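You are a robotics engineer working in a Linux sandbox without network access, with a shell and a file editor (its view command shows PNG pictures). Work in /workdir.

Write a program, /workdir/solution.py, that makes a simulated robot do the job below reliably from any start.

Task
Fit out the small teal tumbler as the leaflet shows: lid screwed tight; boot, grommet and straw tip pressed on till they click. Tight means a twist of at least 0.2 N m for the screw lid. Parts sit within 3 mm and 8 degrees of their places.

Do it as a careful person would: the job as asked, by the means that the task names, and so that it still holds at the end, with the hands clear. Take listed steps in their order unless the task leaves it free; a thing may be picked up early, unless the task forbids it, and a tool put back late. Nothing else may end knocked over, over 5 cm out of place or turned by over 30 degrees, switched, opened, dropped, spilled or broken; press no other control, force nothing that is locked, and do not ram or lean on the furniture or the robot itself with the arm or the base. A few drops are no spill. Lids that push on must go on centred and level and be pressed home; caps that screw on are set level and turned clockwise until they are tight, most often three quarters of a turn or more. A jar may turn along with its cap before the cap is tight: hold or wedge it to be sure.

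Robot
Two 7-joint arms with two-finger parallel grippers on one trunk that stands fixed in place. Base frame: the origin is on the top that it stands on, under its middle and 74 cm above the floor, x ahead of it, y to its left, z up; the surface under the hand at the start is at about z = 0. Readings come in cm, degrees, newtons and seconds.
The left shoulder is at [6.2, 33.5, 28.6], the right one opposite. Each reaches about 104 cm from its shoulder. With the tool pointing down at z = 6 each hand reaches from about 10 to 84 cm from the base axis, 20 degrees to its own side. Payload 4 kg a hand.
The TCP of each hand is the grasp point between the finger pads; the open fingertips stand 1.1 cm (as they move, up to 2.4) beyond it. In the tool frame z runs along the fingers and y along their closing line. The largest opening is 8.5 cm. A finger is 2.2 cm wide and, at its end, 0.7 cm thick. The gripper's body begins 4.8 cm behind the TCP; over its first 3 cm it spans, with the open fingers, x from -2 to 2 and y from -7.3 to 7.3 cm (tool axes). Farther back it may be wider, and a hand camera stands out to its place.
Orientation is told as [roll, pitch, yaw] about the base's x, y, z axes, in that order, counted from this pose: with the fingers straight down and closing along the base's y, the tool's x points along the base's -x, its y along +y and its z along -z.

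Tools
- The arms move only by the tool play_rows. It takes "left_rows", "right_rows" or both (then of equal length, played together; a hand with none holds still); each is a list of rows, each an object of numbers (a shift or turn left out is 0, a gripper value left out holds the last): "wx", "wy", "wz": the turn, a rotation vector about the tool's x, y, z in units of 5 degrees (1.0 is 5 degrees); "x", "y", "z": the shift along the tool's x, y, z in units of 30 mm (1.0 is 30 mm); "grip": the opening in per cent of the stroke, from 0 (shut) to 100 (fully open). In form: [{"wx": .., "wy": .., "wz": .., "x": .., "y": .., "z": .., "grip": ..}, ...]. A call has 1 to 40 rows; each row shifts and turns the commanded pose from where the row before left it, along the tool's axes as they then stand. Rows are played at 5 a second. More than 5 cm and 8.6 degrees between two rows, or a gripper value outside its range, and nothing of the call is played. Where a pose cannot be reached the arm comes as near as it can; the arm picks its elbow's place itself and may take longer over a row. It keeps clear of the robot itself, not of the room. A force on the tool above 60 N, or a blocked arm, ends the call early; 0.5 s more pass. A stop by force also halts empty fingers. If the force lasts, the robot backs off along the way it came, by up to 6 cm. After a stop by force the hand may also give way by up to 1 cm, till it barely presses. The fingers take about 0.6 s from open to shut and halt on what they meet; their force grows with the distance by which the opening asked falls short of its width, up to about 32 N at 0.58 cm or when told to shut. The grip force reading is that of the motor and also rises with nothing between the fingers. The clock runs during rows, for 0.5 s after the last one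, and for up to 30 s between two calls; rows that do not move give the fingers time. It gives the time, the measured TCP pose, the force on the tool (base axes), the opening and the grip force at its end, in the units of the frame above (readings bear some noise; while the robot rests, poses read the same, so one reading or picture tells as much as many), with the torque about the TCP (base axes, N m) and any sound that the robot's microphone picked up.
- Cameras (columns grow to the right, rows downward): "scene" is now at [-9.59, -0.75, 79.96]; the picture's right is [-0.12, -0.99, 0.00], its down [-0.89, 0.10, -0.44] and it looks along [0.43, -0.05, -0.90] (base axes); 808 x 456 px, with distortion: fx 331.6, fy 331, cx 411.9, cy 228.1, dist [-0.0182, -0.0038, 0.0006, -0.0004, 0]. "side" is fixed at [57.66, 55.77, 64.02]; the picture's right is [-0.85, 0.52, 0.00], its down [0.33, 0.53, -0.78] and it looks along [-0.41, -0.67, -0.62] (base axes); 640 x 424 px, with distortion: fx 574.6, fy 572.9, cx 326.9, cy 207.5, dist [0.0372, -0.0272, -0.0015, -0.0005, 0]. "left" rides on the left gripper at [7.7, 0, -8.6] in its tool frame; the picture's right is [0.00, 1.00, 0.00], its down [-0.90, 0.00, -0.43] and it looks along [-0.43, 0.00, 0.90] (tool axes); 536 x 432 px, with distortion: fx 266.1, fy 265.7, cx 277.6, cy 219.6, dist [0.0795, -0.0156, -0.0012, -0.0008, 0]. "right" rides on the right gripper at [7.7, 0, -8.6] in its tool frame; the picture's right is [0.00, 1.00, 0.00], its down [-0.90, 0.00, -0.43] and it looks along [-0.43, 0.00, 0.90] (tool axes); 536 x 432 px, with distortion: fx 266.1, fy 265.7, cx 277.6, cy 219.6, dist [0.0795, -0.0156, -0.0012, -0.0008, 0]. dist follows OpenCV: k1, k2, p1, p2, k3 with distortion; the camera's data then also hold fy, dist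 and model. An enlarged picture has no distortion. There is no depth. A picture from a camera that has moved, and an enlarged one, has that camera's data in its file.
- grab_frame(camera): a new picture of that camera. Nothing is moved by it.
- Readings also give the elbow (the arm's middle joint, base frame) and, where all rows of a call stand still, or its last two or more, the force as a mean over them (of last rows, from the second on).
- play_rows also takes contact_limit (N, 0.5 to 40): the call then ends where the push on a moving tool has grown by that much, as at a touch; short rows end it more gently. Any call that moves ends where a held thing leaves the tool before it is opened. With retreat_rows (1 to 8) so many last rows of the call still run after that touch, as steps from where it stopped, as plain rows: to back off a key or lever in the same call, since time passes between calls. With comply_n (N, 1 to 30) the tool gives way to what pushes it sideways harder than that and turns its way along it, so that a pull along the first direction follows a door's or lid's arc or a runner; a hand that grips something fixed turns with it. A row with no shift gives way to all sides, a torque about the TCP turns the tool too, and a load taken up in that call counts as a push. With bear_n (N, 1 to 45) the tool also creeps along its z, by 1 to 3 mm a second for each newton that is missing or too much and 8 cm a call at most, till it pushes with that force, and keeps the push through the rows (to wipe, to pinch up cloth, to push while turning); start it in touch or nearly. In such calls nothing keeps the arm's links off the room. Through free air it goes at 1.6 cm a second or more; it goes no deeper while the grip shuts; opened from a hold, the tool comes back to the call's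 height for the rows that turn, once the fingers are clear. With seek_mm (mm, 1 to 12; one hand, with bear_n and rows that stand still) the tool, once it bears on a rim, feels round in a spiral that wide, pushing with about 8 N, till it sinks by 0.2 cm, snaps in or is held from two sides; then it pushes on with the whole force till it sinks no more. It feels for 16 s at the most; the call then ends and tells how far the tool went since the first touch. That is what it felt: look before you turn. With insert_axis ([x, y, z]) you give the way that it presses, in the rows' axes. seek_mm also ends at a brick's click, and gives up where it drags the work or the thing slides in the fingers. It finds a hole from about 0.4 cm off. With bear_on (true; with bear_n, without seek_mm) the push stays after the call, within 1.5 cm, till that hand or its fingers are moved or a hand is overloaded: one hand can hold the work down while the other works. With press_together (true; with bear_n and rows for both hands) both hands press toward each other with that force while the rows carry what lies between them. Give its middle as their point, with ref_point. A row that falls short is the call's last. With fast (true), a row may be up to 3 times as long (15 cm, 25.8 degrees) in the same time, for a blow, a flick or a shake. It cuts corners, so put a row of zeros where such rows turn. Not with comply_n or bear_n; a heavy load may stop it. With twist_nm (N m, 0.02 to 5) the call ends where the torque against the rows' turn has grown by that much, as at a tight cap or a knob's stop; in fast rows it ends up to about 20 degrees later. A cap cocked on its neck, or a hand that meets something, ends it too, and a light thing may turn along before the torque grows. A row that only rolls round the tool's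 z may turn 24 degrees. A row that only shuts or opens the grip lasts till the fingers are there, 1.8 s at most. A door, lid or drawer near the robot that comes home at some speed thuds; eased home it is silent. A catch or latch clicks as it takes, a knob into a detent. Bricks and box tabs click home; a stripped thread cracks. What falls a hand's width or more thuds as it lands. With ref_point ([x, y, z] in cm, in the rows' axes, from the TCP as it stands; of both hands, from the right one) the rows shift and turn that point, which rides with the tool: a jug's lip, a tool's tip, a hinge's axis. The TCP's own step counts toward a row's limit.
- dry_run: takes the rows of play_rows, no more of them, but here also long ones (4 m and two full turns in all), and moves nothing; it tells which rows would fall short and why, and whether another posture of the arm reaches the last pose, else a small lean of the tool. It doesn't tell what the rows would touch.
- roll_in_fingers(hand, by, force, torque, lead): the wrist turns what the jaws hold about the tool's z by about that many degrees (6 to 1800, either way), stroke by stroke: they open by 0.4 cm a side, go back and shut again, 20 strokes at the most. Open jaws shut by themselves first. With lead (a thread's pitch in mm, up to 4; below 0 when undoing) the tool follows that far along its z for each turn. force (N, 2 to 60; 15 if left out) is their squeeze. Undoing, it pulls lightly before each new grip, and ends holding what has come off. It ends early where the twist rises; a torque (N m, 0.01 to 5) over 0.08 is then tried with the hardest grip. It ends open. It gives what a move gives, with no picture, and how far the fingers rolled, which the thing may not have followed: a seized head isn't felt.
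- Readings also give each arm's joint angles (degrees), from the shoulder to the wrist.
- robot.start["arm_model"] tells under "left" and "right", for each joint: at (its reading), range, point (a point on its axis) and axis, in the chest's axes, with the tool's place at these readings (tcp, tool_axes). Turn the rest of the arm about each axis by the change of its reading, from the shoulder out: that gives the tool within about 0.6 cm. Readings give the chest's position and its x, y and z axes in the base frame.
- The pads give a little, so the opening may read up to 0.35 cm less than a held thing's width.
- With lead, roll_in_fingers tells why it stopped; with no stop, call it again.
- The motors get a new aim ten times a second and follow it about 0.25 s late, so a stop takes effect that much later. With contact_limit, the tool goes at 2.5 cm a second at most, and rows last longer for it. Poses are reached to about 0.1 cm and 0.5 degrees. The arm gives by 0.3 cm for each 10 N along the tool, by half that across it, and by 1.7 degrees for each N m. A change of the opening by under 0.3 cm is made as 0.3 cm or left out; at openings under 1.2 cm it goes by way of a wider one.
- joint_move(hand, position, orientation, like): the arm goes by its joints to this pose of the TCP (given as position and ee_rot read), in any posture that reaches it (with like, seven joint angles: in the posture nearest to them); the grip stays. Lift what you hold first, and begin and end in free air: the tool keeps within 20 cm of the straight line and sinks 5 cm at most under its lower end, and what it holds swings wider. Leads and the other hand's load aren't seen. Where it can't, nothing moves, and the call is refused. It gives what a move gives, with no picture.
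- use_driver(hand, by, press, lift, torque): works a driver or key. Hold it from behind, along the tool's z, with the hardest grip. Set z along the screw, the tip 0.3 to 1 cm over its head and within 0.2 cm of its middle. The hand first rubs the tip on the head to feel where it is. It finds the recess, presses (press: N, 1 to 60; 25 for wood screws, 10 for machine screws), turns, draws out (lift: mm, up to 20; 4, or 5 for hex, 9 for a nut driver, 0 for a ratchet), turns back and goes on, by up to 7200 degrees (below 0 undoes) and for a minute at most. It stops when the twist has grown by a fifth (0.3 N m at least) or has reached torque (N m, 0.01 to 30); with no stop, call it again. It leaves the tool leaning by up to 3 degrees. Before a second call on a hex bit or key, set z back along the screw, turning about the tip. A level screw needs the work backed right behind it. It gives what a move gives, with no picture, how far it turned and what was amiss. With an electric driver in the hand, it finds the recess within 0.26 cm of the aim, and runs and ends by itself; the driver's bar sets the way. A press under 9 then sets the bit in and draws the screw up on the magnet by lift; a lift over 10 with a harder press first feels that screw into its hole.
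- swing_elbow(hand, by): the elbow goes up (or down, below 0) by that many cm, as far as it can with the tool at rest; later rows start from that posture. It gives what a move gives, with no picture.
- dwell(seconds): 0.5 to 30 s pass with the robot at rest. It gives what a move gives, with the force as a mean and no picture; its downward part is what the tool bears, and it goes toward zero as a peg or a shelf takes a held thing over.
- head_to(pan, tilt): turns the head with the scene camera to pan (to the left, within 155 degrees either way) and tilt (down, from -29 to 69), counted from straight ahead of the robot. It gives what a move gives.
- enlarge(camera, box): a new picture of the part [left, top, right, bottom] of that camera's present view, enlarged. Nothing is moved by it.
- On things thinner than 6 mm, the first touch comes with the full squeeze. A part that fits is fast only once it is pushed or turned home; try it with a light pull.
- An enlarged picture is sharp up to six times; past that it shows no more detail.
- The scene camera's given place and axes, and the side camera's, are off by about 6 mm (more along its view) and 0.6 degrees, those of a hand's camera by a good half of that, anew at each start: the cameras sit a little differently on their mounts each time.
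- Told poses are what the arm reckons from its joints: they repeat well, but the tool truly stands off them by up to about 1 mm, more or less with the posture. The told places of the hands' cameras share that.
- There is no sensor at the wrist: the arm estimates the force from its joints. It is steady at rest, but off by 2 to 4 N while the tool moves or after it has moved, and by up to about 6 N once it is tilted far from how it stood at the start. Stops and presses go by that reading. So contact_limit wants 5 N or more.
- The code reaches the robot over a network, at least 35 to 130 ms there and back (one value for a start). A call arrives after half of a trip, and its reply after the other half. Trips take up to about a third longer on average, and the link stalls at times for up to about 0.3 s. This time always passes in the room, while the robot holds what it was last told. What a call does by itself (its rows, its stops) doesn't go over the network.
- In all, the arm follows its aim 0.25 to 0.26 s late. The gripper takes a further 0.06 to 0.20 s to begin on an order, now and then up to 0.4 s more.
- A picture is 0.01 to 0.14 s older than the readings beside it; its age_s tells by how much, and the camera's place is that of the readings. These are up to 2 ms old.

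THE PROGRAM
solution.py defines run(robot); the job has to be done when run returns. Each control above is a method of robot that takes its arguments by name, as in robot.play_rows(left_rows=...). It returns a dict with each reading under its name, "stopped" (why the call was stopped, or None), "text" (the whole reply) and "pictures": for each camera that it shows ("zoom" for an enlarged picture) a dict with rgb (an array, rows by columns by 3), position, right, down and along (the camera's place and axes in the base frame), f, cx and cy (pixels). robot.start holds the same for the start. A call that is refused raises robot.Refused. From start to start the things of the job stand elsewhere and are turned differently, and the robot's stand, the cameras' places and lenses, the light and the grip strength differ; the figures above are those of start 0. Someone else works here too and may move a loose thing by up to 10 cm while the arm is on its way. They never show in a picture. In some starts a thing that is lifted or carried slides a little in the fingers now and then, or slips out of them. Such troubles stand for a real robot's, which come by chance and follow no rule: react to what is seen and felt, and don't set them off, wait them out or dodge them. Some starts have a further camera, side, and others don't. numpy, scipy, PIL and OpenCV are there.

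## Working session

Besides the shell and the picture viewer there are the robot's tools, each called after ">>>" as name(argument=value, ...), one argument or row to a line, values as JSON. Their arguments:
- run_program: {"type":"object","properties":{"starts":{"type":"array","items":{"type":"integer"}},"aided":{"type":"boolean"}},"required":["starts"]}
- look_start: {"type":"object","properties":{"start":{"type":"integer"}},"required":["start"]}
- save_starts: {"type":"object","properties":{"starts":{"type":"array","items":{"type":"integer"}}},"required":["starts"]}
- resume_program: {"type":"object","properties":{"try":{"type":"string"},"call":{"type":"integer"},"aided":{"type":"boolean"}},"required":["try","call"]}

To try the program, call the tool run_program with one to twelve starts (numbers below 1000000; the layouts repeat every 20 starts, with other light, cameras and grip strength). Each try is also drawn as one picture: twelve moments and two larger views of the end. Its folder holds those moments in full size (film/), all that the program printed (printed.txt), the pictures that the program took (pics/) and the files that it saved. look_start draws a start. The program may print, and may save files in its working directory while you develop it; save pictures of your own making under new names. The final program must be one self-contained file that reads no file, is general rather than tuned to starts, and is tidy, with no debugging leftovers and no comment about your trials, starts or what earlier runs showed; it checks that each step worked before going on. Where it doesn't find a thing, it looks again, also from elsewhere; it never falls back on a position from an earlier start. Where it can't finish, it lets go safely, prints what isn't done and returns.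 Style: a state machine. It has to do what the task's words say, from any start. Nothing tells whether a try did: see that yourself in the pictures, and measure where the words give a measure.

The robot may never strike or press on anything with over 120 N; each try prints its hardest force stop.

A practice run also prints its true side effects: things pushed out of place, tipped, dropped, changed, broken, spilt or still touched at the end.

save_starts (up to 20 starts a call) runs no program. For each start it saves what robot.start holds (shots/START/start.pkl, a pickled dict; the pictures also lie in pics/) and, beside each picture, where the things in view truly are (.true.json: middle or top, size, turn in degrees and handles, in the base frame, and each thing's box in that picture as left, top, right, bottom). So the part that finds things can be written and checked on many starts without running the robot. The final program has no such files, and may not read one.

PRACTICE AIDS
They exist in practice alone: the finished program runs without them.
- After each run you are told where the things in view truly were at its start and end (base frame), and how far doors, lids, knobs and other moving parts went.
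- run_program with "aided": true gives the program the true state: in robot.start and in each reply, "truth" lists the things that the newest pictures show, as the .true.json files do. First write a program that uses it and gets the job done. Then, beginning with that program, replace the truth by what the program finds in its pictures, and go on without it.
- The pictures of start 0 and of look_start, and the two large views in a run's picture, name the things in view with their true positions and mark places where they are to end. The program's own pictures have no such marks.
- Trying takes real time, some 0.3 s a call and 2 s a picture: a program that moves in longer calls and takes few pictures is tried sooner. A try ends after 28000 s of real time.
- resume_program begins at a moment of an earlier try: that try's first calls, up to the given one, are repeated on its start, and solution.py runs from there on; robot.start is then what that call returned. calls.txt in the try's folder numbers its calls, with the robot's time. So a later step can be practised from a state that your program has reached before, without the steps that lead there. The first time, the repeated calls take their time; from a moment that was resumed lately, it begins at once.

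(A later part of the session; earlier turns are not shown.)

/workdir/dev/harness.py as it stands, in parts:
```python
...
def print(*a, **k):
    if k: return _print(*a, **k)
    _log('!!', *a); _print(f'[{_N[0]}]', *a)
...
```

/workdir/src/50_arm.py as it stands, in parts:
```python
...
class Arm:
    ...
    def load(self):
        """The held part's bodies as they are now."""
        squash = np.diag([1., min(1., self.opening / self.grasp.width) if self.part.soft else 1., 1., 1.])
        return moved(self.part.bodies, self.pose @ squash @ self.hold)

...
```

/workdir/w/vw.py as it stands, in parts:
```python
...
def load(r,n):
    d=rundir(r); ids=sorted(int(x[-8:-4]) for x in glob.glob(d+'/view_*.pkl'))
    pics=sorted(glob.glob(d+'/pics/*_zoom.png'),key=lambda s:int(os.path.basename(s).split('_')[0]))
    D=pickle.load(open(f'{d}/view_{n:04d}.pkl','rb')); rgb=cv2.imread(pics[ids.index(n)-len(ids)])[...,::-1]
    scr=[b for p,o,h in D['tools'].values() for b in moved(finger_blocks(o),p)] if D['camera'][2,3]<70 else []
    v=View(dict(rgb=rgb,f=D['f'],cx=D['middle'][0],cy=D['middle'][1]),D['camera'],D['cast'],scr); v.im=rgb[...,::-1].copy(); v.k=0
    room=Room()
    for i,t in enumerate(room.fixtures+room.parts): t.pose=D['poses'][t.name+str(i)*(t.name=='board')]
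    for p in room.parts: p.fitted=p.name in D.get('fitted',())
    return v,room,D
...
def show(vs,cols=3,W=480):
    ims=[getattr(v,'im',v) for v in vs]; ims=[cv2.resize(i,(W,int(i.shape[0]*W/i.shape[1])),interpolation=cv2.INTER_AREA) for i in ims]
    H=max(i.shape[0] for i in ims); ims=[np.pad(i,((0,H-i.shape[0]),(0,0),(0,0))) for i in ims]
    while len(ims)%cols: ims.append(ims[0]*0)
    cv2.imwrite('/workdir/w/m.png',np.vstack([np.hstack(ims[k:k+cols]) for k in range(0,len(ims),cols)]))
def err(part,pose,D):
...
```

View /workdir/runs/050_start531/film.png

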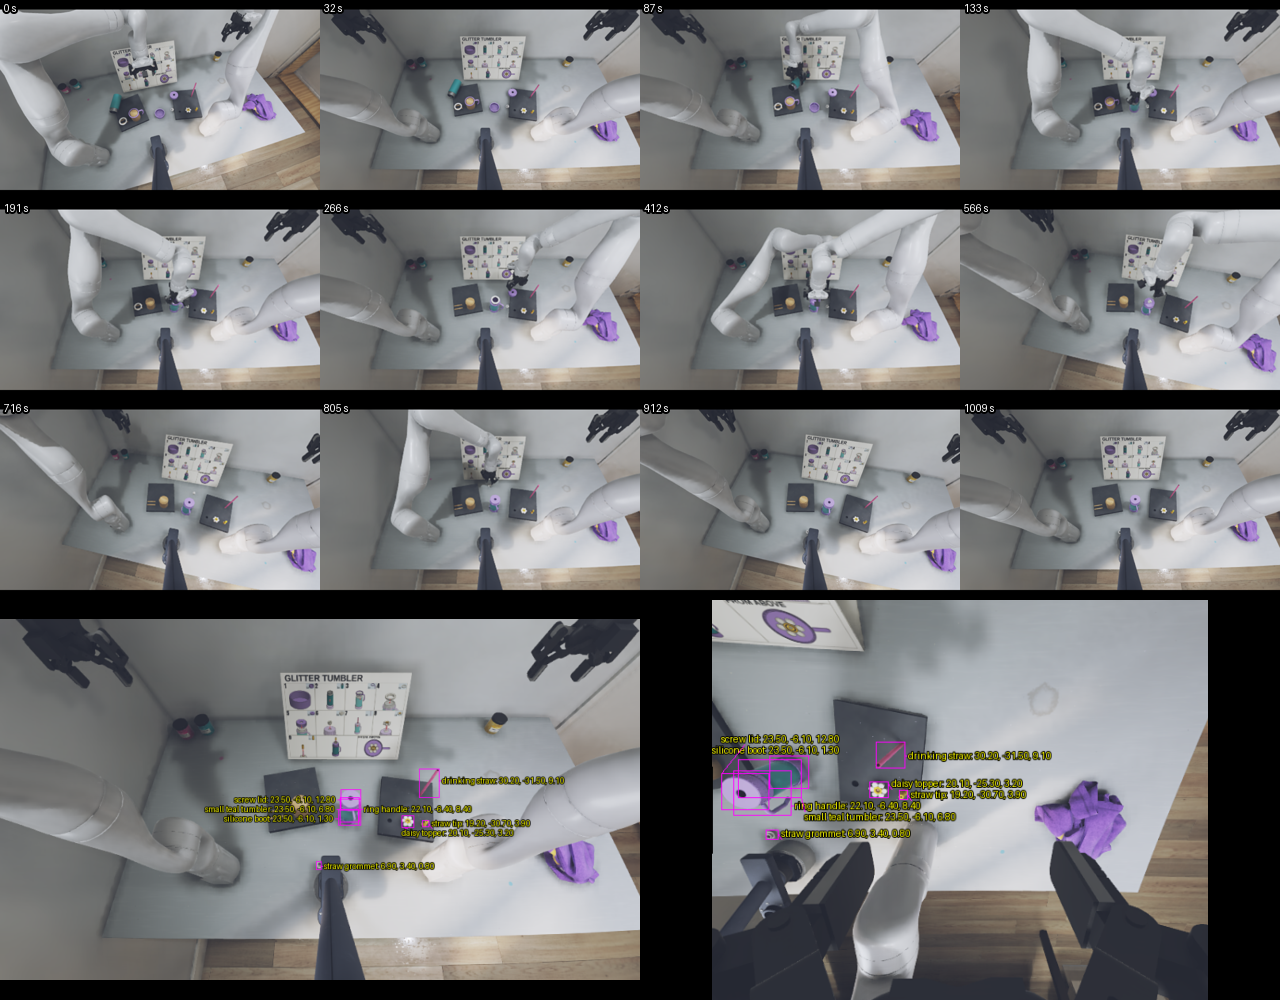

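View /workdir/runs/050_start535/film.png

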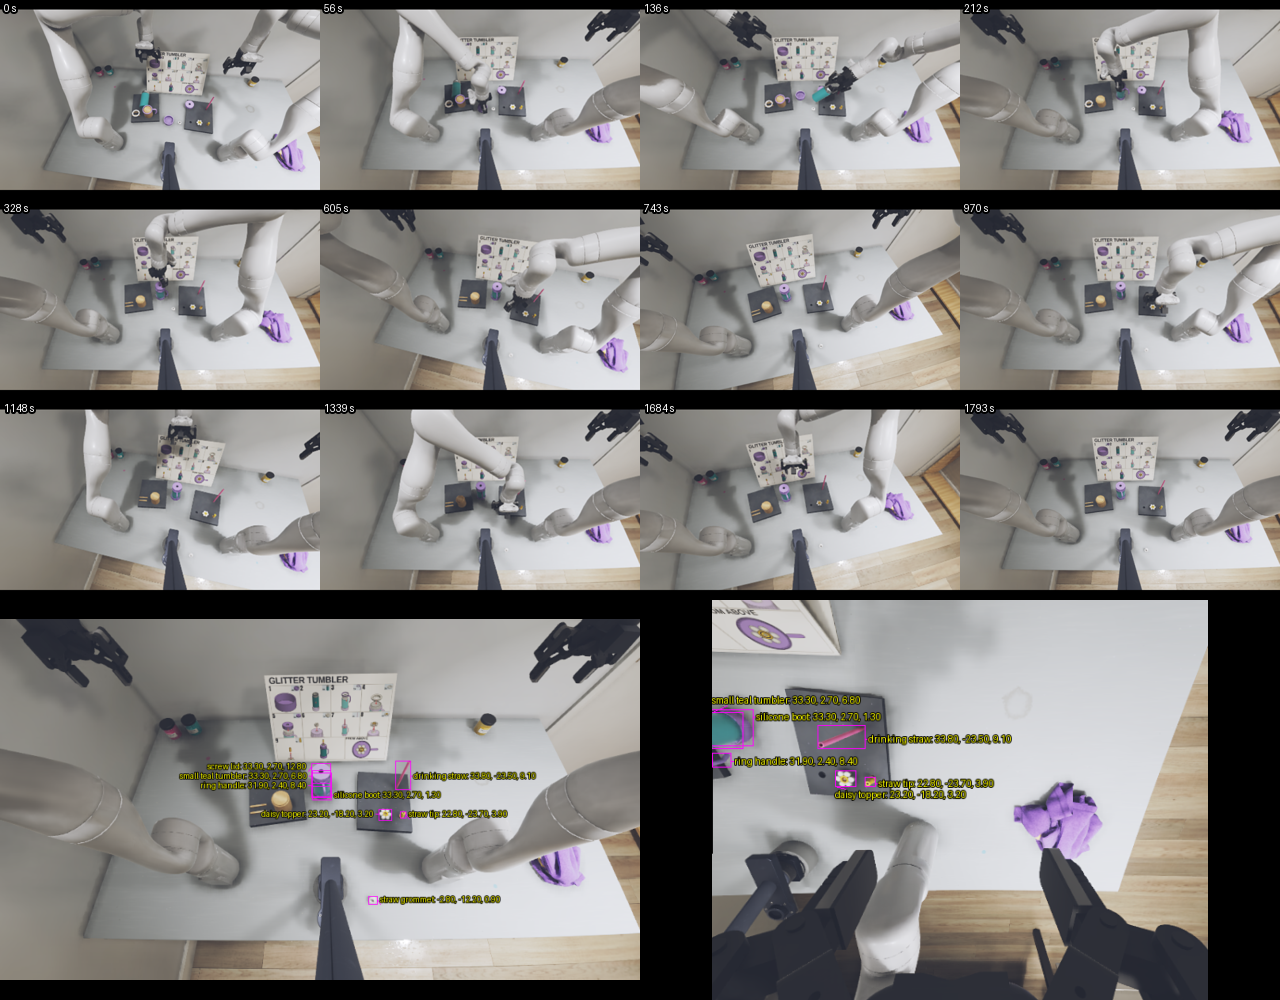

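```bash
cd /workdir; ls runs/050_start531 runs/050_start531/pics | head -30; wc -l runs/050_start531/calls.txt; cat dev/harness.py; cat build.sh; cat w/lg.sh
```

```text
runs/050_start531:
calls.txt
film
film.png
pics
printed.txt
solution.py

runs/050_start531/pics:
000_left.json
000_left.png
000_right.json
000_right.png
000_scene.json
000_scene.png
000_side.json
000_side.png
012_left.json
012_left.png
014_zoom.json
014_zoom.png
017_zoom.json
017_zoom.png
019_zoom.json
019_zoom.png
020_right.json
020_right.png
022_zoom.json
022_zoom.png
024_zoom.json
538 runs/050_start531/calls.txt


# ======================================================================= dev harness
import time as _time, traceback as _tb, sys as _sys, pickle as _pk, zlib as _z
np.set_printoptions(precision=2, suppress=True, linewidth=220)
_LOG = open('log.txt', 'w'); _T = {}; _J = []; _N = [0]; _LAST = {}
_NAME = dict(boot='silicone boot', tumbler='small teal tumbler', handle='ring handle', seal='seal ring', lid='screw lid', grommet='straw grommet', straw='drinking straw', daisy='daisy topper', tip='straw tip')
def _log(*a): print(*a, file=_LOG, flush=True)
_print = print
def print(*a, **k):
    if k: return _print(*a, **k)
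    _log('!!', *a); _print(f'[{_N[0]}]', *a)
def _tr():
    names = dict.fromkeys([_NAME[_J[0].part.name], 'small teal tumbler'])
    return ' '.join(f"T{_T[n]['centre']}/{_T[n]['tilt']}" for n in names if n in _T and _T[n]['n'] == _N[0])
_RESUME = None; _STOP = None
def _table(job): return [job, job.link, job.room, *job.arms, *job.room.fixtures, *job.room.parts]
def _snap(job, name):
    objs = _table(job); ids = {id(o): k for k, o in enumerate(objs)}
    ids.update({id(g): ('g', i, k) for i, p in enumerate(job.room.parts) for k, g in enumerate(p.grasps)})
    class P(_pk.Pickler):
        def persistent_id(self, o):
            if isinstance(o, type) and globals().get(o.__name__) is o and o is not SimpleNamespace: return ('c', o.__name__)
            if isinstance(o, State): return ('s', o.name)
            return ids.get(id(o))
    def dyn(o):
        if isinstance(o, Thing): return {k: v for k, v in vars(o).items() if k in ('pose', 'fitted', 'foot')}
        if o is job.link: return dict(clicks=o.clicks, readings={k: v for k, v in o.readings.items() if k != 'pictures'})
        return {k: v for k, v in vars(o).items() if not (o is job.room and k in ('parts', 'named', 'boards', 'post', 'leaflet', 'fixtures'))}
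    with open(f'state_{_N[0]:04d}_{name}.pkl', 'wb') as f: P(f).dump((_N[0], [dyn(o) for o in objs]))
def _restore(job, blob):
    import io; objs = _table(job)
    class U(_pk.Unpickler):
        def persistent_load(self, k):
            if isinstance(k, int): return objs[k]
            return globals()[k[1]] if k[0] == 'c' else State[k[1]] if k[0] == 's' else job.room.parts[k[1]].grasps[min(k[2], len(job.room.parts[k[1]].grasps) - 1)]
    _N[0], ds = U(io.BytesIO(blob)).load()
    for o, d in zip(objs, ds): vars(o).update(d)
_call = Link.call
def _c(self, control, **kw):
    try: r = _call(self, control, **kw)
    except Trouble: _log('   REFUSED', control, {k: np.round(v, 1).tolist() if k in ('position', 'orientation', 'like') else v for k, v in kw.items()}, [a.joints for a in _J[0].arms]); raise
    _N[0] += 1; _LAST['r'] = r
    for t in r.get('truth') or []:
        o = _T.get(t['name'])
        if o and t['name'] in _NAME.values() and norm(np.subtract(o['centre'], t['centre'])) > 1 and _J[0].part.name not in [k for k, v in _NAME.items() if v == t['name']]:
            _log('   MOVED', t['name'], o['centre'], t['centre'], t['tilt'])
        _T[t['name']] = dict(t, n=_N[0])
    h = kw.get('hand') or ('left' if 'left_rows' in kw else 'right' if 'right_rows' in kw else None)
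    ex = [l for l in r['text'].split('\n') if l and not l.startswith(('time', 'left_', 'right_', 'chest', 'head pan', 'left joints', 'right joints', 'stopped'))]
    if h:
        o = {k: v for k, v in kw.items() if 'rows' not in k and k not in ('hand', 'position', 'orientation', 'like')}
        rows = kw.get(h + '_rows'); g = f"grip{rows[0]['grip']*.085:.1f}" if rows and 'grip' in rows[0] else f'n{len(rows)}' if rows else 'joint'
        _log(f"  {_N[0]} {h[0]} {g} t={r['time']} p={r[h+'_position']} r={r[h+'_ee_rot']} F={r[h+'_force']} Mz={r[h+'_moment'][2]} w={r[h+'_opening']} {_tr()} {o or ''} {r['stopped'] or ''}", *ex)
    else: _log(f"  {_N[0]} {control} {kw.get('camera','')} {kw.get('box','')}")
    return r
Link.call = _c
def _err(part, pose):
    t = _T.get(_NAME[part.name])
    if not t or pose is None: return f'{part.name}: ' + ('none' if pose is None else f'{part.middle(pose)} tilt {between(pose[:3,2],UP):.0f}')
    return f"{part.name} at {part.middle(pose)} err {part.middle(pose)-t['centre']} tilt {between(pose[:3,2],UP):.1f}/{t['tilt']} age {_N[0]-t['n']}"
_pol = Fit.polish; _FITS = []
def _p(self):
    _pol(self); f = _sys._getframe(1); name = f.f_code.co_name
    if name == 'refit': f = f.f_back; name = f.f_code.co_name + ':' + _sys._getframe(1).f_locals['thing'].name
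    if not name.startswith(('<list', '<genexpr>:x', 'find', 'see_handle', 'aim_bow')): _log(f'     fit {name} score {self.score:.2f} shown {self.shown:.2f} step {self.step[:3]} {np.degrees(self.step[3:])}'); _draw(self, name)
    return self
Fit.polish = _p
def _draw(fit, name):
    for v in fit.views:
        if not hasattr(v, 'im'): v.im = v.rgb.astype(np.uint8)[..., ::-1].copy(); v.k = 0
        P, px, _, w = v.outline(fit.bodies_in(v), 5 / v.scale(fit.axes[:3, 3])); s = v.shows(P, fit.screens)
        for q in px[s]: cv2.circle(v.im, (int(round(q[0])), int(round(q[1]))), 1, ((0, 0, 255), (0, 255, 0), (255, 80, 0), (0, 220, 255))[v.k % 4], -1)
        v.k += 1; cv2.imwrite(f'fit_{v.n:04d}.jpg', v.im)
_look = Camera.look
def _l(self, *a, **k):
    v = _look(self, *a, **k); v.n = _N[0]
    _pk.dump(dict(camera=v.camera, cast=self.cast, f=v.focal, middle=v.middle, truth=dict(_T), fitted=[p.name for p in _J[0].room.fitted()], rgb=None, tools={a.side: (a.pose, a.opening, a.hold if a.part else None) for a in _J[0].arms},
                  poses={t.name + str(i) * (t.name == 'board'): t.pose for i, t in enumerate(_J[0].room.fixtures + _J[0].room.parts)}), open(f'view_{v.n:04d}.pkl', 'wb'))
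    return v
Camera.look = _l
_lf = Room.look_for
def _f(self, part, views, *a, **k):
    f = _lf(self, part, views, *a, **k); _log('     look_for', f'{f.merit:.2f} ' + _err(part, f.pose) if f else part.name + ' nothing')
    if f: _draw(f, '')
    return f
Room.look_for = _f
def _wrap(name):
    f = getattr(Job, name)
    def g(self, *a):
        if _STOP and eval(_STOP): return State.END
        t = _time.process_time(); _log(f'== {name} {self.part.name} [{_N[0]}]')
        if not a: _snap(self, name)
        try: return f(self, *a)
        finally:
            arm = self.arm; _log(f'   after {name} cpu {_time.process_time()-t:.1f}:', _err(self.part, arm.pose @ arm.hold if arm.part else self.part.pose))
    setattr(Job, name, g)
for _s in State:
    if _s is not State.END: _wrap(_s.name.lower())
_sp = Job.see_place
def _spl(self, *a):
    _sp(self, *a); arm = self.arm; top = self.room.fitted()[-1]
    _log('     held', _err(self.part, arm.pose @ arm.hold), '| top', _err(top, top.pose))
Job.see_place = _spl
_cm = Job.complain
def _cmp(self, t):
    if isinstance(t, ValueError): _log(_tb.format_exc())
    _cm(self, t)
Job.complain = _cmp
_lc = Room.look_on_cup
def _loc(self, part, view):
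    p = _lc(self, part, view); _log('     look_on_cup', _err(part, p)); return p
Room.look_on_cup = _loc
def run(robot):
    job = Job(robot); _J.append(job)
    if _RESUME: _restore(job, _z.decompress(__import__('base64').b64decode(_RESUME)))
    try: job.run()
    except Exception: _log(_tb.format_exc()); _print(_tb.format_exc()[-600:])
    _print(f'cpu {_time.process_time():.0f}')
_so = allot
def allot(choices):
    r = _so(choices)
    for part, f in r: _log('     survey', f'{f.merit:.2f} ' + _err(part, f.pose)); _draw(f, '')
    return r
#!/bin/bash
# build.sh [dev [RUN:CALL|- [stop expression] [extra file]]]
cd /workdir; cat src/*.py > solution.py
if [ "$1" = dev ]; then
  cat dev/harness.py >> solution.py
  if [ -n "$2" ] && [ "$2" != - ]; then
    f=$(ls -t runs/${2%:*}*/state_$(printf %04d ${2#*:})_*.pkl | head -1); echo $f
    python3 -c "import zlib,base64,sys; print('\n_RESUME =',base64.b64encode(zlib.compress(open('$f','rb').read())))" >> solution.py
  fi
  [ -n "$3" ] && printf '\n_STOP = """%s"""\n' "$3" >> solution.py
  [ -n "$4" ] && cat "$4" >> solution.py
fi
python3 -m py_compile solution.py && wc -l solution.py
#!/bin/bash
# lg.sh RUN [from] [to] [v]: compact log
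d=$(ls -d /workdir/runs/$1* | head -1)
python3 - "$d/log.txt" "${2:-0}" "${3:-99999}" "${4:-}" <<'P'
import sys,re
f,a,b,v=sys.argv[1],int(sys.argv[2]),int(sys.argv[3]),sys.argv[4]; n=0
for l in open(f):
    l=l.rstrip(); m=re.match(r'  (\d+) ',l)
    if m: n=int(m[1])
    if not a<=n<=b: continue
    if m and 'v' not in v:
        if 'enlarge' in l: print(' ',n,'look',l.split()[2]); continue
        if not re.search(r'heard|reach|stop|force|touch|twist|block|grip0\.0|left the',l.split(' w=')[-1]+l[:22]): continue
    if m and ' joint ' in l and 'j' not in v and l.rstrip()[-1].isdigit(): continue
    if l.startswith('   after') and re.match(r'   after (next|recover|survey|prepare)',l): continue
    if l.startswith('== next') or 'fit review' in l and 'r' not in v or 'fit calibrate' in l or 'fit register' in l: continue
    l=re.sub(r"stopped in row (\d+).*",r"STOP\1",l).replace("{'contact_limit':","{c"); l=re.sub(r" age \d+| Mz=\S+","",l); l=re.sub(r'\[ +','[',l); l=re.sub(r' +\]',']',l); l=re.sub(r'(?<=\S) +',' ',l).replace(', ',',').replace("'",'')
    print(l[:260])
P
```

```bash
cd /workdir; cp -r src w/src_before_051; ./build.sh dev - "self.room.named['grommet'].fitted"; grep -n "left the\|heard" runs/050_start535/calls.txt | head; sed -n 1,12p runs/050_start535/calls.txt
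```

```text
2649 solution.py
1 2.9 s joint_move
2 5.8 s joint_move
3 8.6 s joint_move
4 11.3 s joint_move
5 14.0 s joint_move
6 16.7 s joint_move
7 16.8 s grab_frame
8 18.1 s play_rows
9 18.2 s enlarge
10 19.4 s play_rows
11 19.5 s enlarge
12 20.7 s play_rows
```

>>> run_program(
  starts=[531,535,513],
  aided=true,
)

```text
start 531: the program ran to its end; ended at 604 s after 365 calls; force stops 0; side effects: none; picture: runs/051_start531/film.png
truly, at the start (base frame, cm): silicone boot middle [23.2, -6.4, 1.3], turned -63.0 degrees; ring handle middle [24.9, 8.0, 5.9], turned -79.0 degrees; seal ring middle [23.6, 17.8, 2.9], turned -79.0 degrees; drinking straw middle [30.2, -31.5, 9.1], turned -100.0 degrees; daisy topper middle [20.1, -25.3, 3.2], turned -100.0 degrees; small teal tumbler middle [36.8, 21.1, 4.6], turned -108.0 degrees; screw lid middle [33.9, -19.6, 2.8], turned -175.0 degrees; straw grommet middle [24.1, -15.6, 0.9], turned -32.0 degrees; straw tip middle [19.2, -30.7, 3.9], turned -100.0 degrees; tumbler leaflet middle [56.6, -5.5, 13.3], turned -91.0 degrees; cup parts board middle [30.2, 12.7, 4.6], turned -79.0 degrees; mica tub middle [61.5, -67.0, 3.5], turned -75.0 degrees; lid parts board middle [26.0, -26.3, 1.7], turned -100.0 degrees
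truly, at the end (base frame, cm): silicone boot middle [23.3, -6.6, 1.3], turned -110.0 degrees; ring handle middle [21.9, -7.0, 8.4], turned -166.0 degrees; seal ring middle [23.2, -6.6, 12.9], turned -155.0 degrees; drinking straw middle [30.2, -31.5, 9.1], turned -100.0 degrees; daisy topper middle [20.1, -25.3, 3.2], turned -100.0 degrees; small teal tumbler middle [23.3, -6.6, 6.8], turned -180.0 degrees; screw lid middle [23.3, -6.6, 12.8], turned 68.0 degrees; straw grommet middle [23.3, -6.6, 14.0], turned 15.0 degrees; straw tip middle [19.2, -30.7, 3.9], turned -100.0 degrees; cup parts board middle [30.2, 12.7, 4.6], turned -79.0 degrees; lid parts board middle [26.0, -26.3, 1.7], turned -100.0 degrees; tumbler leaflet middle [56.6, -5.5, 13.3], turned -91.0 degrees
[72] tumbler: it catches on the way in
[162] seal: it catches on the way in
[173] seal: it catches on the way in
[365] Not done: straw, daisy, tip
cpu 61

start 535: the program ran to its end; ended at 590 s after 367 calls; force stops 0; side effects: none; picture: runs/051_start535/film.png
truly, at the start (base frame, cm): silicone boot middle [23.5, 1.7, 1.3], turned -112.0 degrees; ring handle middle [26.7, 14.2, 5.9], turned -82.0 degrees; seal ring middle [25.8, 24.1, 2.9], turned -82.0 degrees; drinking straw middle [33.8, -23.5, 9.1], turned -94.0 degrees; daisy topper middle [23.2, -18.2, 3.2], turned -94.0 degrees; small teal tumbler middle [36.1, 19.7, 4.6], turned 91.0 degrees; screw lid middle [36.2, -11.9, 2.8], turned 176.0 degrees; straw grommet middle [22.9, -5.7, 0.8], turned 177.0 degrees; straw tip middle [22.8, -23.7, 3.9], turned -94.0 degrees; tumbler leaflet middle [56.0, -0.6, 13.3], turned -89.0 degrees; cup parts board middle [32.1, 18.7, 4.6], turned -82.0 degrees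; lid parts board middle [29.2, -18.6, 1.7], turned -94.0 degrees; mica tub middle [61.5, -62.0, 3.5], turned -74.0 degrees
truly, at the end (base frame, cm): silicone boot middle [33.4, 3.3, 1.3], turned -128.0 degrees; ring handle middle [32.0, 3.0, 8.4], turned -168.0 degrees; seal ring middle [33.5, 3.4, 12.9], turned -128.0 degrees; drinking straw middle [33.8, -23.5, 9.1], turned -94.0 degrees; daisy topper middle [23.2, -18.2, 3.2], turned -94.0 degrees; small teal tumbler middle [33.4, 3.3, 6.8], turned -149.0 degrees; screw lid middle [33.4, 3.3, 12.8], turned 79.0 degrees; straw grommet middle [33.4, 3.3, 14.0], turned 46.0 degrees; straw tip middle [22.8, -23.7, 3.9], turned -94.0 degrees; tumbler leaflet middle [56.0, -0.6, 13.3], turned -89.0 degrees; cup parts board middle [32.1, 18.7, 4.6], turned -82.0 degrees; lid parts board middle [29.2, -18.6, 1.7], turned -94.0 degrees
[196] lid: it has moved
[366] Not done: straw, daisy, tip
cpu 70

start 513: the program ran to its end; ended at 509 s after 308 calls; force stops 0; side effects: none; picture: runs/051_start513/film.png
truly, at the start (base frame, cm): silicone boot middle [23.0, -0.5, 1.3], turned -86.0 degrees; ring handle middle [25.4, 15.1, 5.9], turned -98.0 degrees; seal ring middle [27.3, 24.8, 2.9], turned -98.0 degrees; drinking straw middle [29.9, -26.0, 9.1], turned -106.0 degrees; daisy topper middle [20.6, -18.6, 3.2], turned -106.0 degrees; small teal tumbler middle [34.5, 16.4, 4.6], turned 143.0 degrees; screw lid middle [35.3, -20.6, 2.8], turned 114.0 degrees; straw grommet middle [22.1, -13.4, 2.0], turned -106.0 degrees; straw tip middle [19.1, -23.9, 3.9], turned -106.0 degrees; tumbler leaflet middle [55.6, 1.3, 13.3], turned -89.0 degrees; lid parts board middle [26.4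, -20.3, 1.7], turned -106.0 degrees; cup parts board middle [31.9, 17.9, 4.6], turned -98.0 degrees
truly, at the end (base frame, cm): silicone boot middle [23.4, -0.3, 1.3], turned -129.0 degrees; ring handle middle [21.9, -0.7, 8.4], turned -164.0 degrees; seal ring middle [23.4, -0.3, 12.9], turned -96.0 degrees; drinking straw middle [29.9, -26.0, 9.1], turned -106.0 degrees; daisy topper middle [20.6, -18.6, 3.2], turned -106.0 degrees; small teal tumbler middle [23.4, -0.3, 6.8], turned 167.0 degrees; screw lid middle [23.4, -0.3, 12.8], turned -3.0 degrees; straw grommet middle [23.4, -0.3, 14.0], turned -107.0 degrees; straw tip middle [19.1, -23.9, 3.9], turned -106.0 degrees; cup parts board middle [31.9, 17.9, 4.6], turned -98.0 degrees; lid parts board middle [26.4, -20.3, 1.7], turned -106.0 degrees; tumbler leaflet middle [55.6, 1.3, 13.3], turned -89.0 degrees
[308] Not done: straw, daisy, tip
cpu 53
```

```bash
cd /workdir; awk '$1>300' runs/050_start531/calls.txt | awk '{printf "%s:%s:%s ", $1,$2,substr($4,1,1)}'; echo; ls runs/050_start531/pics/*.png | xargs -n1 basename | tr '\n' ' '; cat runs/050_start531/pics/$(ls runs/050_start531/pics | grep zoom.json | tail -1)
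```

```text
301:518.0:j 302:519.0:p 303:519.2:e 304:520.6:p 305:521.5:p 306:522.7:p 307:523.6:p 308:526.3:j 309:528.8:j 310:531.2:j 311:533.6:j 312:534.9:h 313:535.1:g 314:535.2:e 315:535.6:e 316:535.8:e 317:536.0:e 318:536.3:e 319:552.4:j 320:555.1:j 321:556.0:p 322:556.1:e 323:561.0:j 324:561.9:p 325:562.0:e 326:566.0:p 327:567.7:j 328:567.9:e 329:569.1:p 330:571.1:p 331:572.4:p 332:574.8:p 333:575.0:e 334:578.8:j 335:581.5:j 336:584.2:j 337:587.0:j 338:588.3:p 339:591.1:j 340:593.9:j 341:594.1:e 342:595.3:p 343:597.4:p 344:598.6:p 345:599.9:p 346:601.1:p 347:602.0:p 348:603.8:p 349:605.7:p 350:608.5:j 351:611.3:j 352:614.8:j 353:618.1:j 354:619.4:h 355:619.6:g 356:619.7:e 357:620.1:e 358:620.3:e 359:620.5:e 360:620.7:e 361:631.3:e 362:635.7:j 363:638.8:j 364:641.9:j 365:643.6:p 366:646.3:j 367:648.9:j 368:651.6:j 369:651.7:e 370:652.9:p 371:655.1:p 372:656.4:p 373:657.6:p 374:658.9:p 375:659.7:p 376:661.6:p 377:664.3:j 378:667.0:j 379:669.5:j 380:672.7:j 381:675.8:j 382:679.0:j 383:680.3:h 384:680.4:g 385:680.6:e 386:680.9:e 387:681.1:e 388:681.3:e 389:681.5:e 390:690.0:e 391:693.2:j 392:695.7:j 393:698.3:j 394:702.5:p 395:703.6:p 396:705.2:p 397:708.2:j 398:710.8:j 399:713.4:j 400:716.3:j 401:719.1:j 402:721.8:j 403:723.1:p 404:723.2:e 405:725.0:e 406:729.6:j 407:731.9:j 408:734.2:j 409:736.5:j 410:737.3:p 411:739.9:j 412:742.4:j 413:744.8:j 414:747.1:j 415:747.2:e 416:748.2:p 417:749.5:p 418:751.5:p 419:752.6:j 420:755.6:j 421:758.5:j 422:761.4:j 423:762.7:h 424:762.8:g 425:763.0:e 426:763.3:e 427:763.5:e 428:763.7:e 429:763.9:e 430:788.8:j 431:791.5:j 432:794.2:j 433:795.0:p 434:795.2:e 435:796.7:e 436:800.0:p 437:802.4:j 438:804.8:j 439:804.9:e 440:806.0:p 441:808.1:p 442:809.1:p 443:811.5:p 444:811.7:e 445:814.8:j 446:819.1:p 447:820.7:p 448:822.4:p 449:825.3:j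 450:828.0:j 451:830.5:j 452:831.7:p 453:831.9:e 454:833.7:e 455:836.8:p 456:839.5:j 457:842.1:j 458:844.7:j 459:844.9:e 460:846.0:p 461:848.0:p 462:849.3:p 463:851.7:p 464:851.8:e 465:856.4:j 466:858.9:j 467:861.4:j 468:862.5:p 469:865.0:j 470:867.4:j 471:869.8:j 472:869.9:e 473:871.1:p 474:873.3:p 475:874.5:p 476:875.3:p 477:877.0:p 478:879.8:j 479:882.6:j 480:885.5:j 481:888.4:j 482:891.2:j 483:894.0:j 484:896.9:j 485:897.9:p 486:899.0:p 487:899.9:p 488:901.1:p 489:904.2:j 490:907.3:j 491:910.3:j 492:911.6:h 493:911.8:g 494:912.0:e 495:912.3:e 496:912.5:e 497:912.7:e 498:913.0:e 499:926.3:j 500:928.8:j 501:931.4:j 502:932.8:p 503:933.0:e 504:937.0:j 505:937.9:p 506:938.0:e 507:942.1:j 508:944.9:j 509:946.2:h 510:946.4:g 511:946.6:e 512:947.0:e 513:947.2:e 514:947.4:e 515:947.6:e 516:973.6:j 517:976.0:j 518:978.4:j 519:980.8:j 520:982.1:p 521:982.2:e 522:987.8:e 523:990.0:p 524:990.8:p 525:991.6:p 526:992.5:p 527:993.3:p 528:994.2:p 529:995.0:p 530:995.9:p 531:996.7:p 532:997.5:p 533:998.4:p 534:999.3:p 535:1001.9:j 536:1004.2:j 537:1006.6:j 538:1009.1:j 
000_left.png 000_right.png 000_scene.png 000_side.png 012_left.png 014_zoom.png 017_zoom.png 019_zoom.png 020_right.png 022_zoom.png 024_zoom.png 027_zoom.png 029_scene.png 030_zoom.png 031_zoom.png 032_zoom.png 033_zoom.png 034_zoom.png 041_zoom.png 047_zoom.png 051_zoom.png 057_zoom.png 066_zoom.png 080_zoom.png 082_zoom.png 105_zoom.png 109_zoom.png 114_zoom.png 123_zoom.png 126_zoom.png 144_zoom.png 148_zoom.png 157_zoom.png 168_zoom.png 170_zoom.png 184_zoom.png 187_zoom.png 191_zoom.png 200_zoom.png 202_zoom.png 212_zoom.png 215_zoom.png 226_zoom.png 231_zoom.png 249_zoom.png 260_zoom.png 271_zoom.png 297_zoom.png 307_zoom.png 309_zoom.png 312_zoom.png 317_zoom.png 328_zoom.png 329_zoom.png 334_zoom.png 344_zoom.png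 354_scene.png 355_zoom.png 356_zoom.png 357_zoom.png 358_zoom.png 359_zoom.png 363_zoom.png 366_zoom.png 370_zoom.png 375_zoom.png 383_zoom.png 398_scene.png 399_zoom.png 400_zoom.png 401_zoom.png 402_zoom.png 403_zoom.png 404_zoom.png 412_zoom.png 428_scene.png 429_zoom.png 430_zoom.png 431_zoom.png 432_zoom.png 433_zoom.png 434_zoom.png 449_zoom.png 450_zoom.png 460_zoom.png 470_scene.png 471_zoom.png 472_zoom.png 473_zoom.png 474_zoom.png 475_zoom.png 480_zoom.png 481_zoom.png 486_zoom.png 491_zoom.png 500_zoom.png 501_zoom.png 506_zoom.png 512_zoom.png 520_zoom.png 542_scene.png 543_zoom.png 544_zoom.png 545_zoom.png 546_zoom.png 547_zoom.png 552_zoom.png 555_zoom.png 559_scene.png 560_zoom.png 561_zoom.png 562_zoom.png 563_zoom.png 564_zoom.png 570_zoom.png 571_zoom.png {"position": [26.19, -13.11, 26.7], "right": [-0.5034, -0.8641, 0.0016], "down": [-0.7796, 0.4549, 0.4305], "along": [-0.3727, 0.2155, -0.9026], "f": 1607.8, "cx": 340.5, "cy": 517.4, "age_s": 0.045}
```

```bash
cd /workdir; cat > w/zp.py <<'E'
"""zp.py cols W RUN from to [skip scene]: zoom pictures of a try by call number"""
import sys, glob, json, cv2, numpy as np
cols, W, run, a, b = int(sys.argv[1]), int(sys.argv[2]), sys.argv[3], int(sys.argv[4]), int(sys.argv[5])
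d = sorted(glob.glob(f'/workdir/runs/{run}*'))[0]
calls = [int(l.split()[0]) for l in open(d + '/calls.txt') if 'enlarge' in l]
pics = sorted(glob.glob(d + '/pics/*_zoom.png'), key=lambda f: int(f.split('/')[-1].split('_')[0]))
ims = []
for c, p in zip(calls, pics):
    if not a <= c <= b: continue
    j = json.load(open(p[:-3] + 'json'))
    if len(sys.argv) > 6 and j['position'][2] > 42: continue
    im = cv2.imread(p); H = int(W * .8); s = min(W / im.shape[1], H / im.shape[0]); im = cv2.resize(im, None, fx=s, fy=s, interpolation=cv2.INTER_AREA)
    o = np.zeros((H, W, 3), np.uint8); o[:im.shape[0], :im.shape[1]] = im[:H, :W]
    cv2.putText(o, f"{c} {np.round(j['position']).astype(int).tolist()}", (3, 14), 0, .45, (0, 0, 255), 1); ims.append(o)
while len(ims) % cols: ims.append(np.zeros_like(ims[0]))
cv2.imwrite('/workdir/w/m.png', np.vstack([np.hstack(ims[i:i + cols]) for i in range(0, len(ims), cols)])); print(len(ims))
E
python3 w/zp.py 5 300 050_start531 275 525 s
```

```text
30
```

View /workdir/w/m.png

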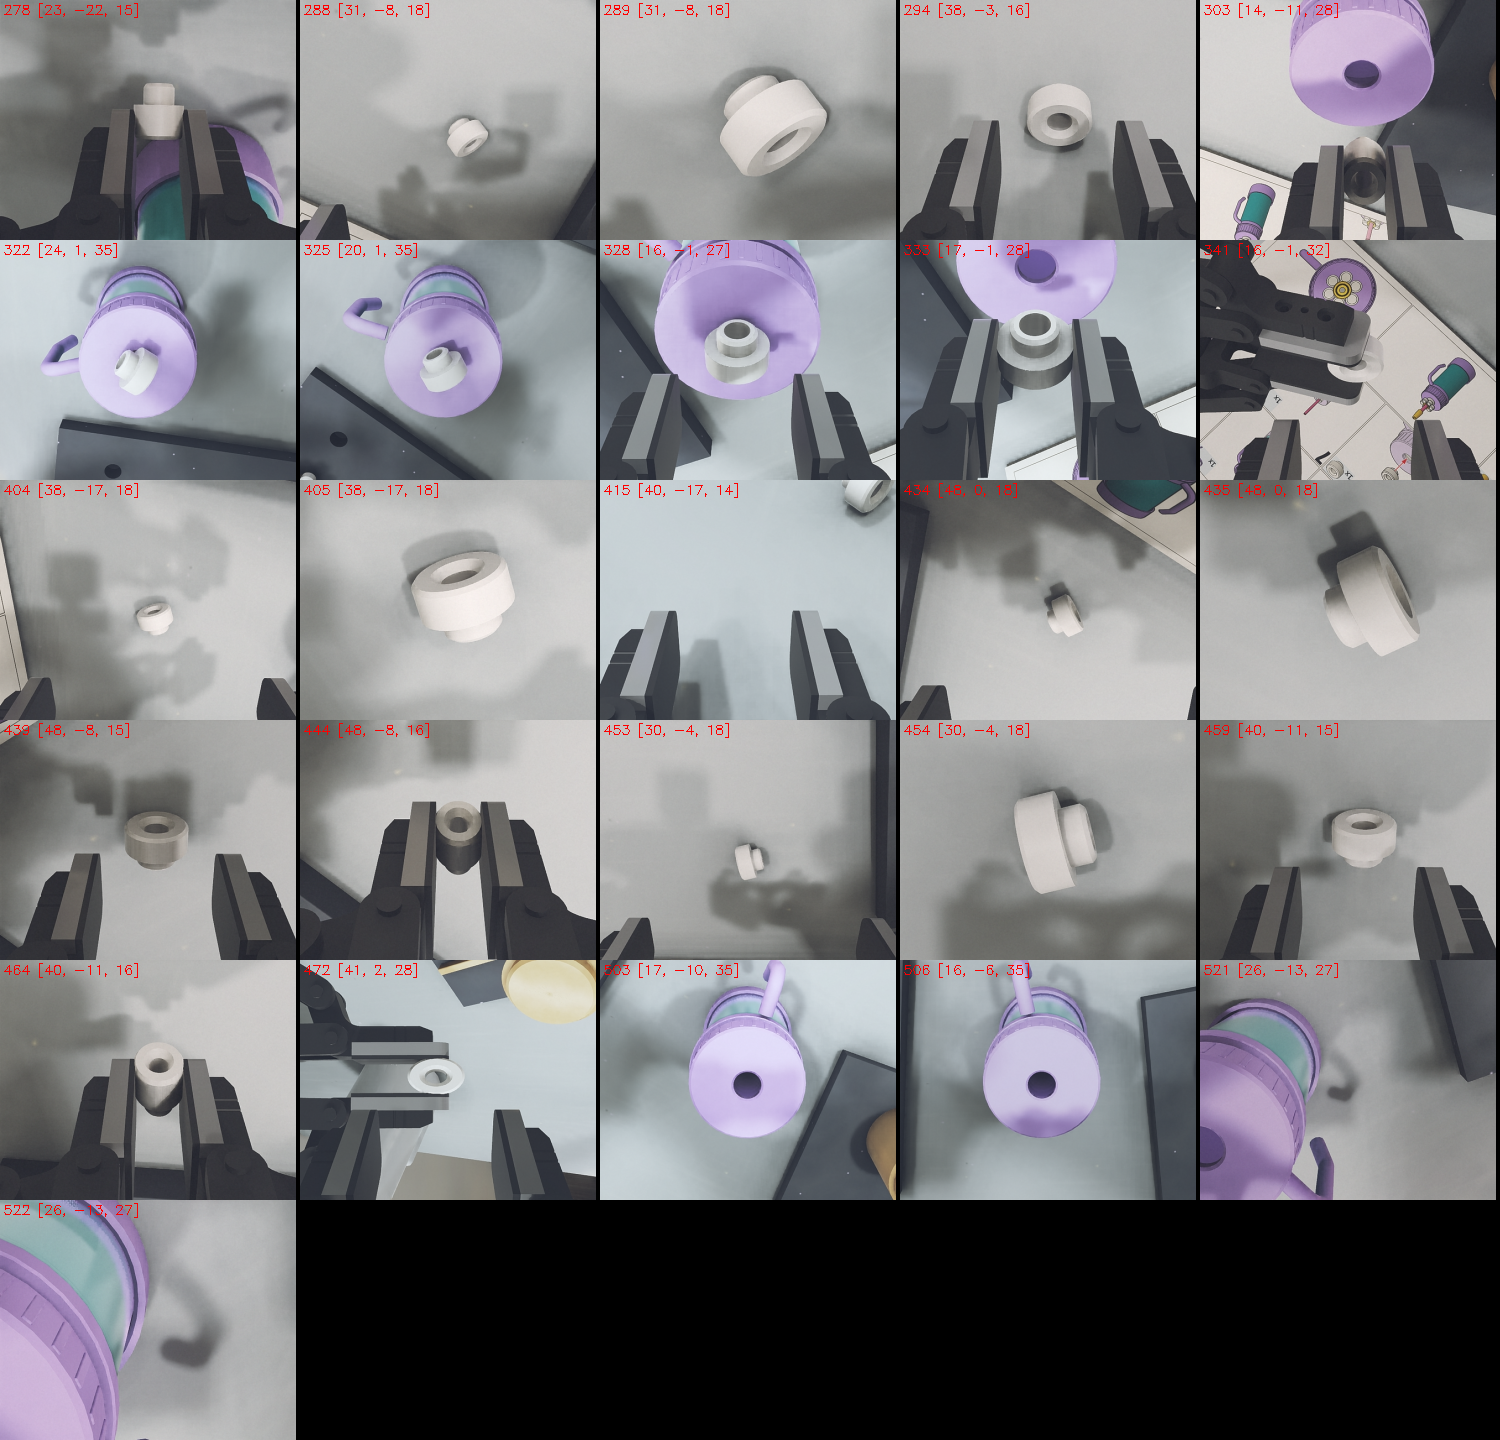

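```bash
cd /workdir; awk '$1>250 && $1<330' runs/050_start535/calls.txt | awk '{printf "%s:%s:%s ", $1,$2,substr($4,1,1)}'; echo; python3 w/zp.py 5 300 050_start535 265 440 s; for d in runs/0[34]*_start* runs/05*; do n=${d##*start}; g=$(grep -h "grommet:" $d/printed.txt | sed 's/.*grommet: //' | cut -c1-40 | tr '\n' '|'); [ -n "$g" ] && echo "${d#runs/} L$((n%20)): ${g:0:200}"; done
```

```text
251:398.8:p 252:398.8:e 253:402.6:j 254:405.2:j 255:407.8:j 256:410.4:j 257:411.6:p 258:414.5:j 259:417.2:j 260:420.0:j 261:421.1:j 262:422.0:p 263:424.8:j 264:427.2:j 265:429.9:j 266:429.9:e 267:431.0:p 268:432.9:p 269:433.9:p 270:437.6:p 271:439.3:p 272:440.9:p 273:442.2:p 274:444.7:p 275:445.7:p 276:446.8:p 277:448.6:p 278:449.9:p 279:452.6:j 280:455.2:j 281:457.9:j 282:460.4:j 283:462.8:j 284:465.1:j 285:467.5:j 286:470.4:j 287:472.8:j 288:475.3:j 289:476.2:p 290:476.3:e 291:478.1:j 292:479.6:j 293:480.4:p 294:480.4:e 295:482.4:e 296:486.8:p 297:487.9:j 298:487.9:e 299:489.0:p 300:490.6:p 301:491.7:p 302:494.3:p 303:494.3:e 304:499.5:j 305:502.8:j 306:505.9:j 307:506.7:p 308:507.8:p 309:508.8:p 310:511.2:j 311:513.5:j 312:515.9:j 313:516.9:h 314:517.0:g 315:517.0:e 316:517.3:e 317:517.5:e 318:517.6:e 319:517.8:e 320:547.2:j 321:549.6:j 322:552.0:j 323:554.5:j 324:555.2:p 325:555.3:e 326:562.1:p 327:562.9:p 328:565.4:j 329:567.9:j 
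25
031_start324 L4: it slipped out of the fingers|
031_start334 L14: the right arm was stopped: the held thin|
037_start402 L2: the grommet is not seen in the fingers|it is not seen in its place|it is not seen in its place|
037_start403 L3: the grommet is not seen in the fingers|it is not seen in its place|it is not seen in its place|
037_start411 L11: it catches on the way in|
039_start419 L19: it slipped out of the fingers|it sits askew|it sits askew|
039_start428 L8: it catches on the way in|it catches on the way in|it catches on the way in|it catches on the way in|it catches on the way in|it catches on the way in|it catches on the way in|it catches on the way in|
041_start432 L12: the right arm was stopped: stopped (righ|
041_start435 L15: joint_move was refused: it found no way |joint_move was refused: it found no way |
043_start461 L1: it slipped out of the fingers|
043_start463 L3: the left arm was stopped: the held thing|
043_start473 L13: the right arm was stopped: the held thin|
043_start476 L16: the right arm was stopped: stopped (righ|it sits askew|it sits askew|
043_start477 L17: the right arm was stopped: the held thin|
048_start480 L0: it slipped out of the fingers|
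048_start488 L8: it slipped out of the fingers|
048_start491 L11: it slipped out of the fingers|
048_start492 L12: the right arm was stopped: the held thin|it lies elsewhere|
048_start494 L14: the left arm was stopped: the held thing|
048_start495 L15: the left arm was stopped: the held thing|
048_start498 L18: it slipped out of the fingers|
049_start508 L8: the fingers missed the grommet|
050_start531 L11: it slipped out of the fingers|it sits askew|it sits askew|the fingers missed the grommet|the fingers missed the grommet|it has moved|it slipped out of the fingers|it is not seen in its place|it is not
050_start535 L15: the left arm was stopped: stopped (left |it is not where it was seen|it is not where it was seen|it is not where it was seen|it is not where it was seen|it is not where it was seen|it is not where it 
```

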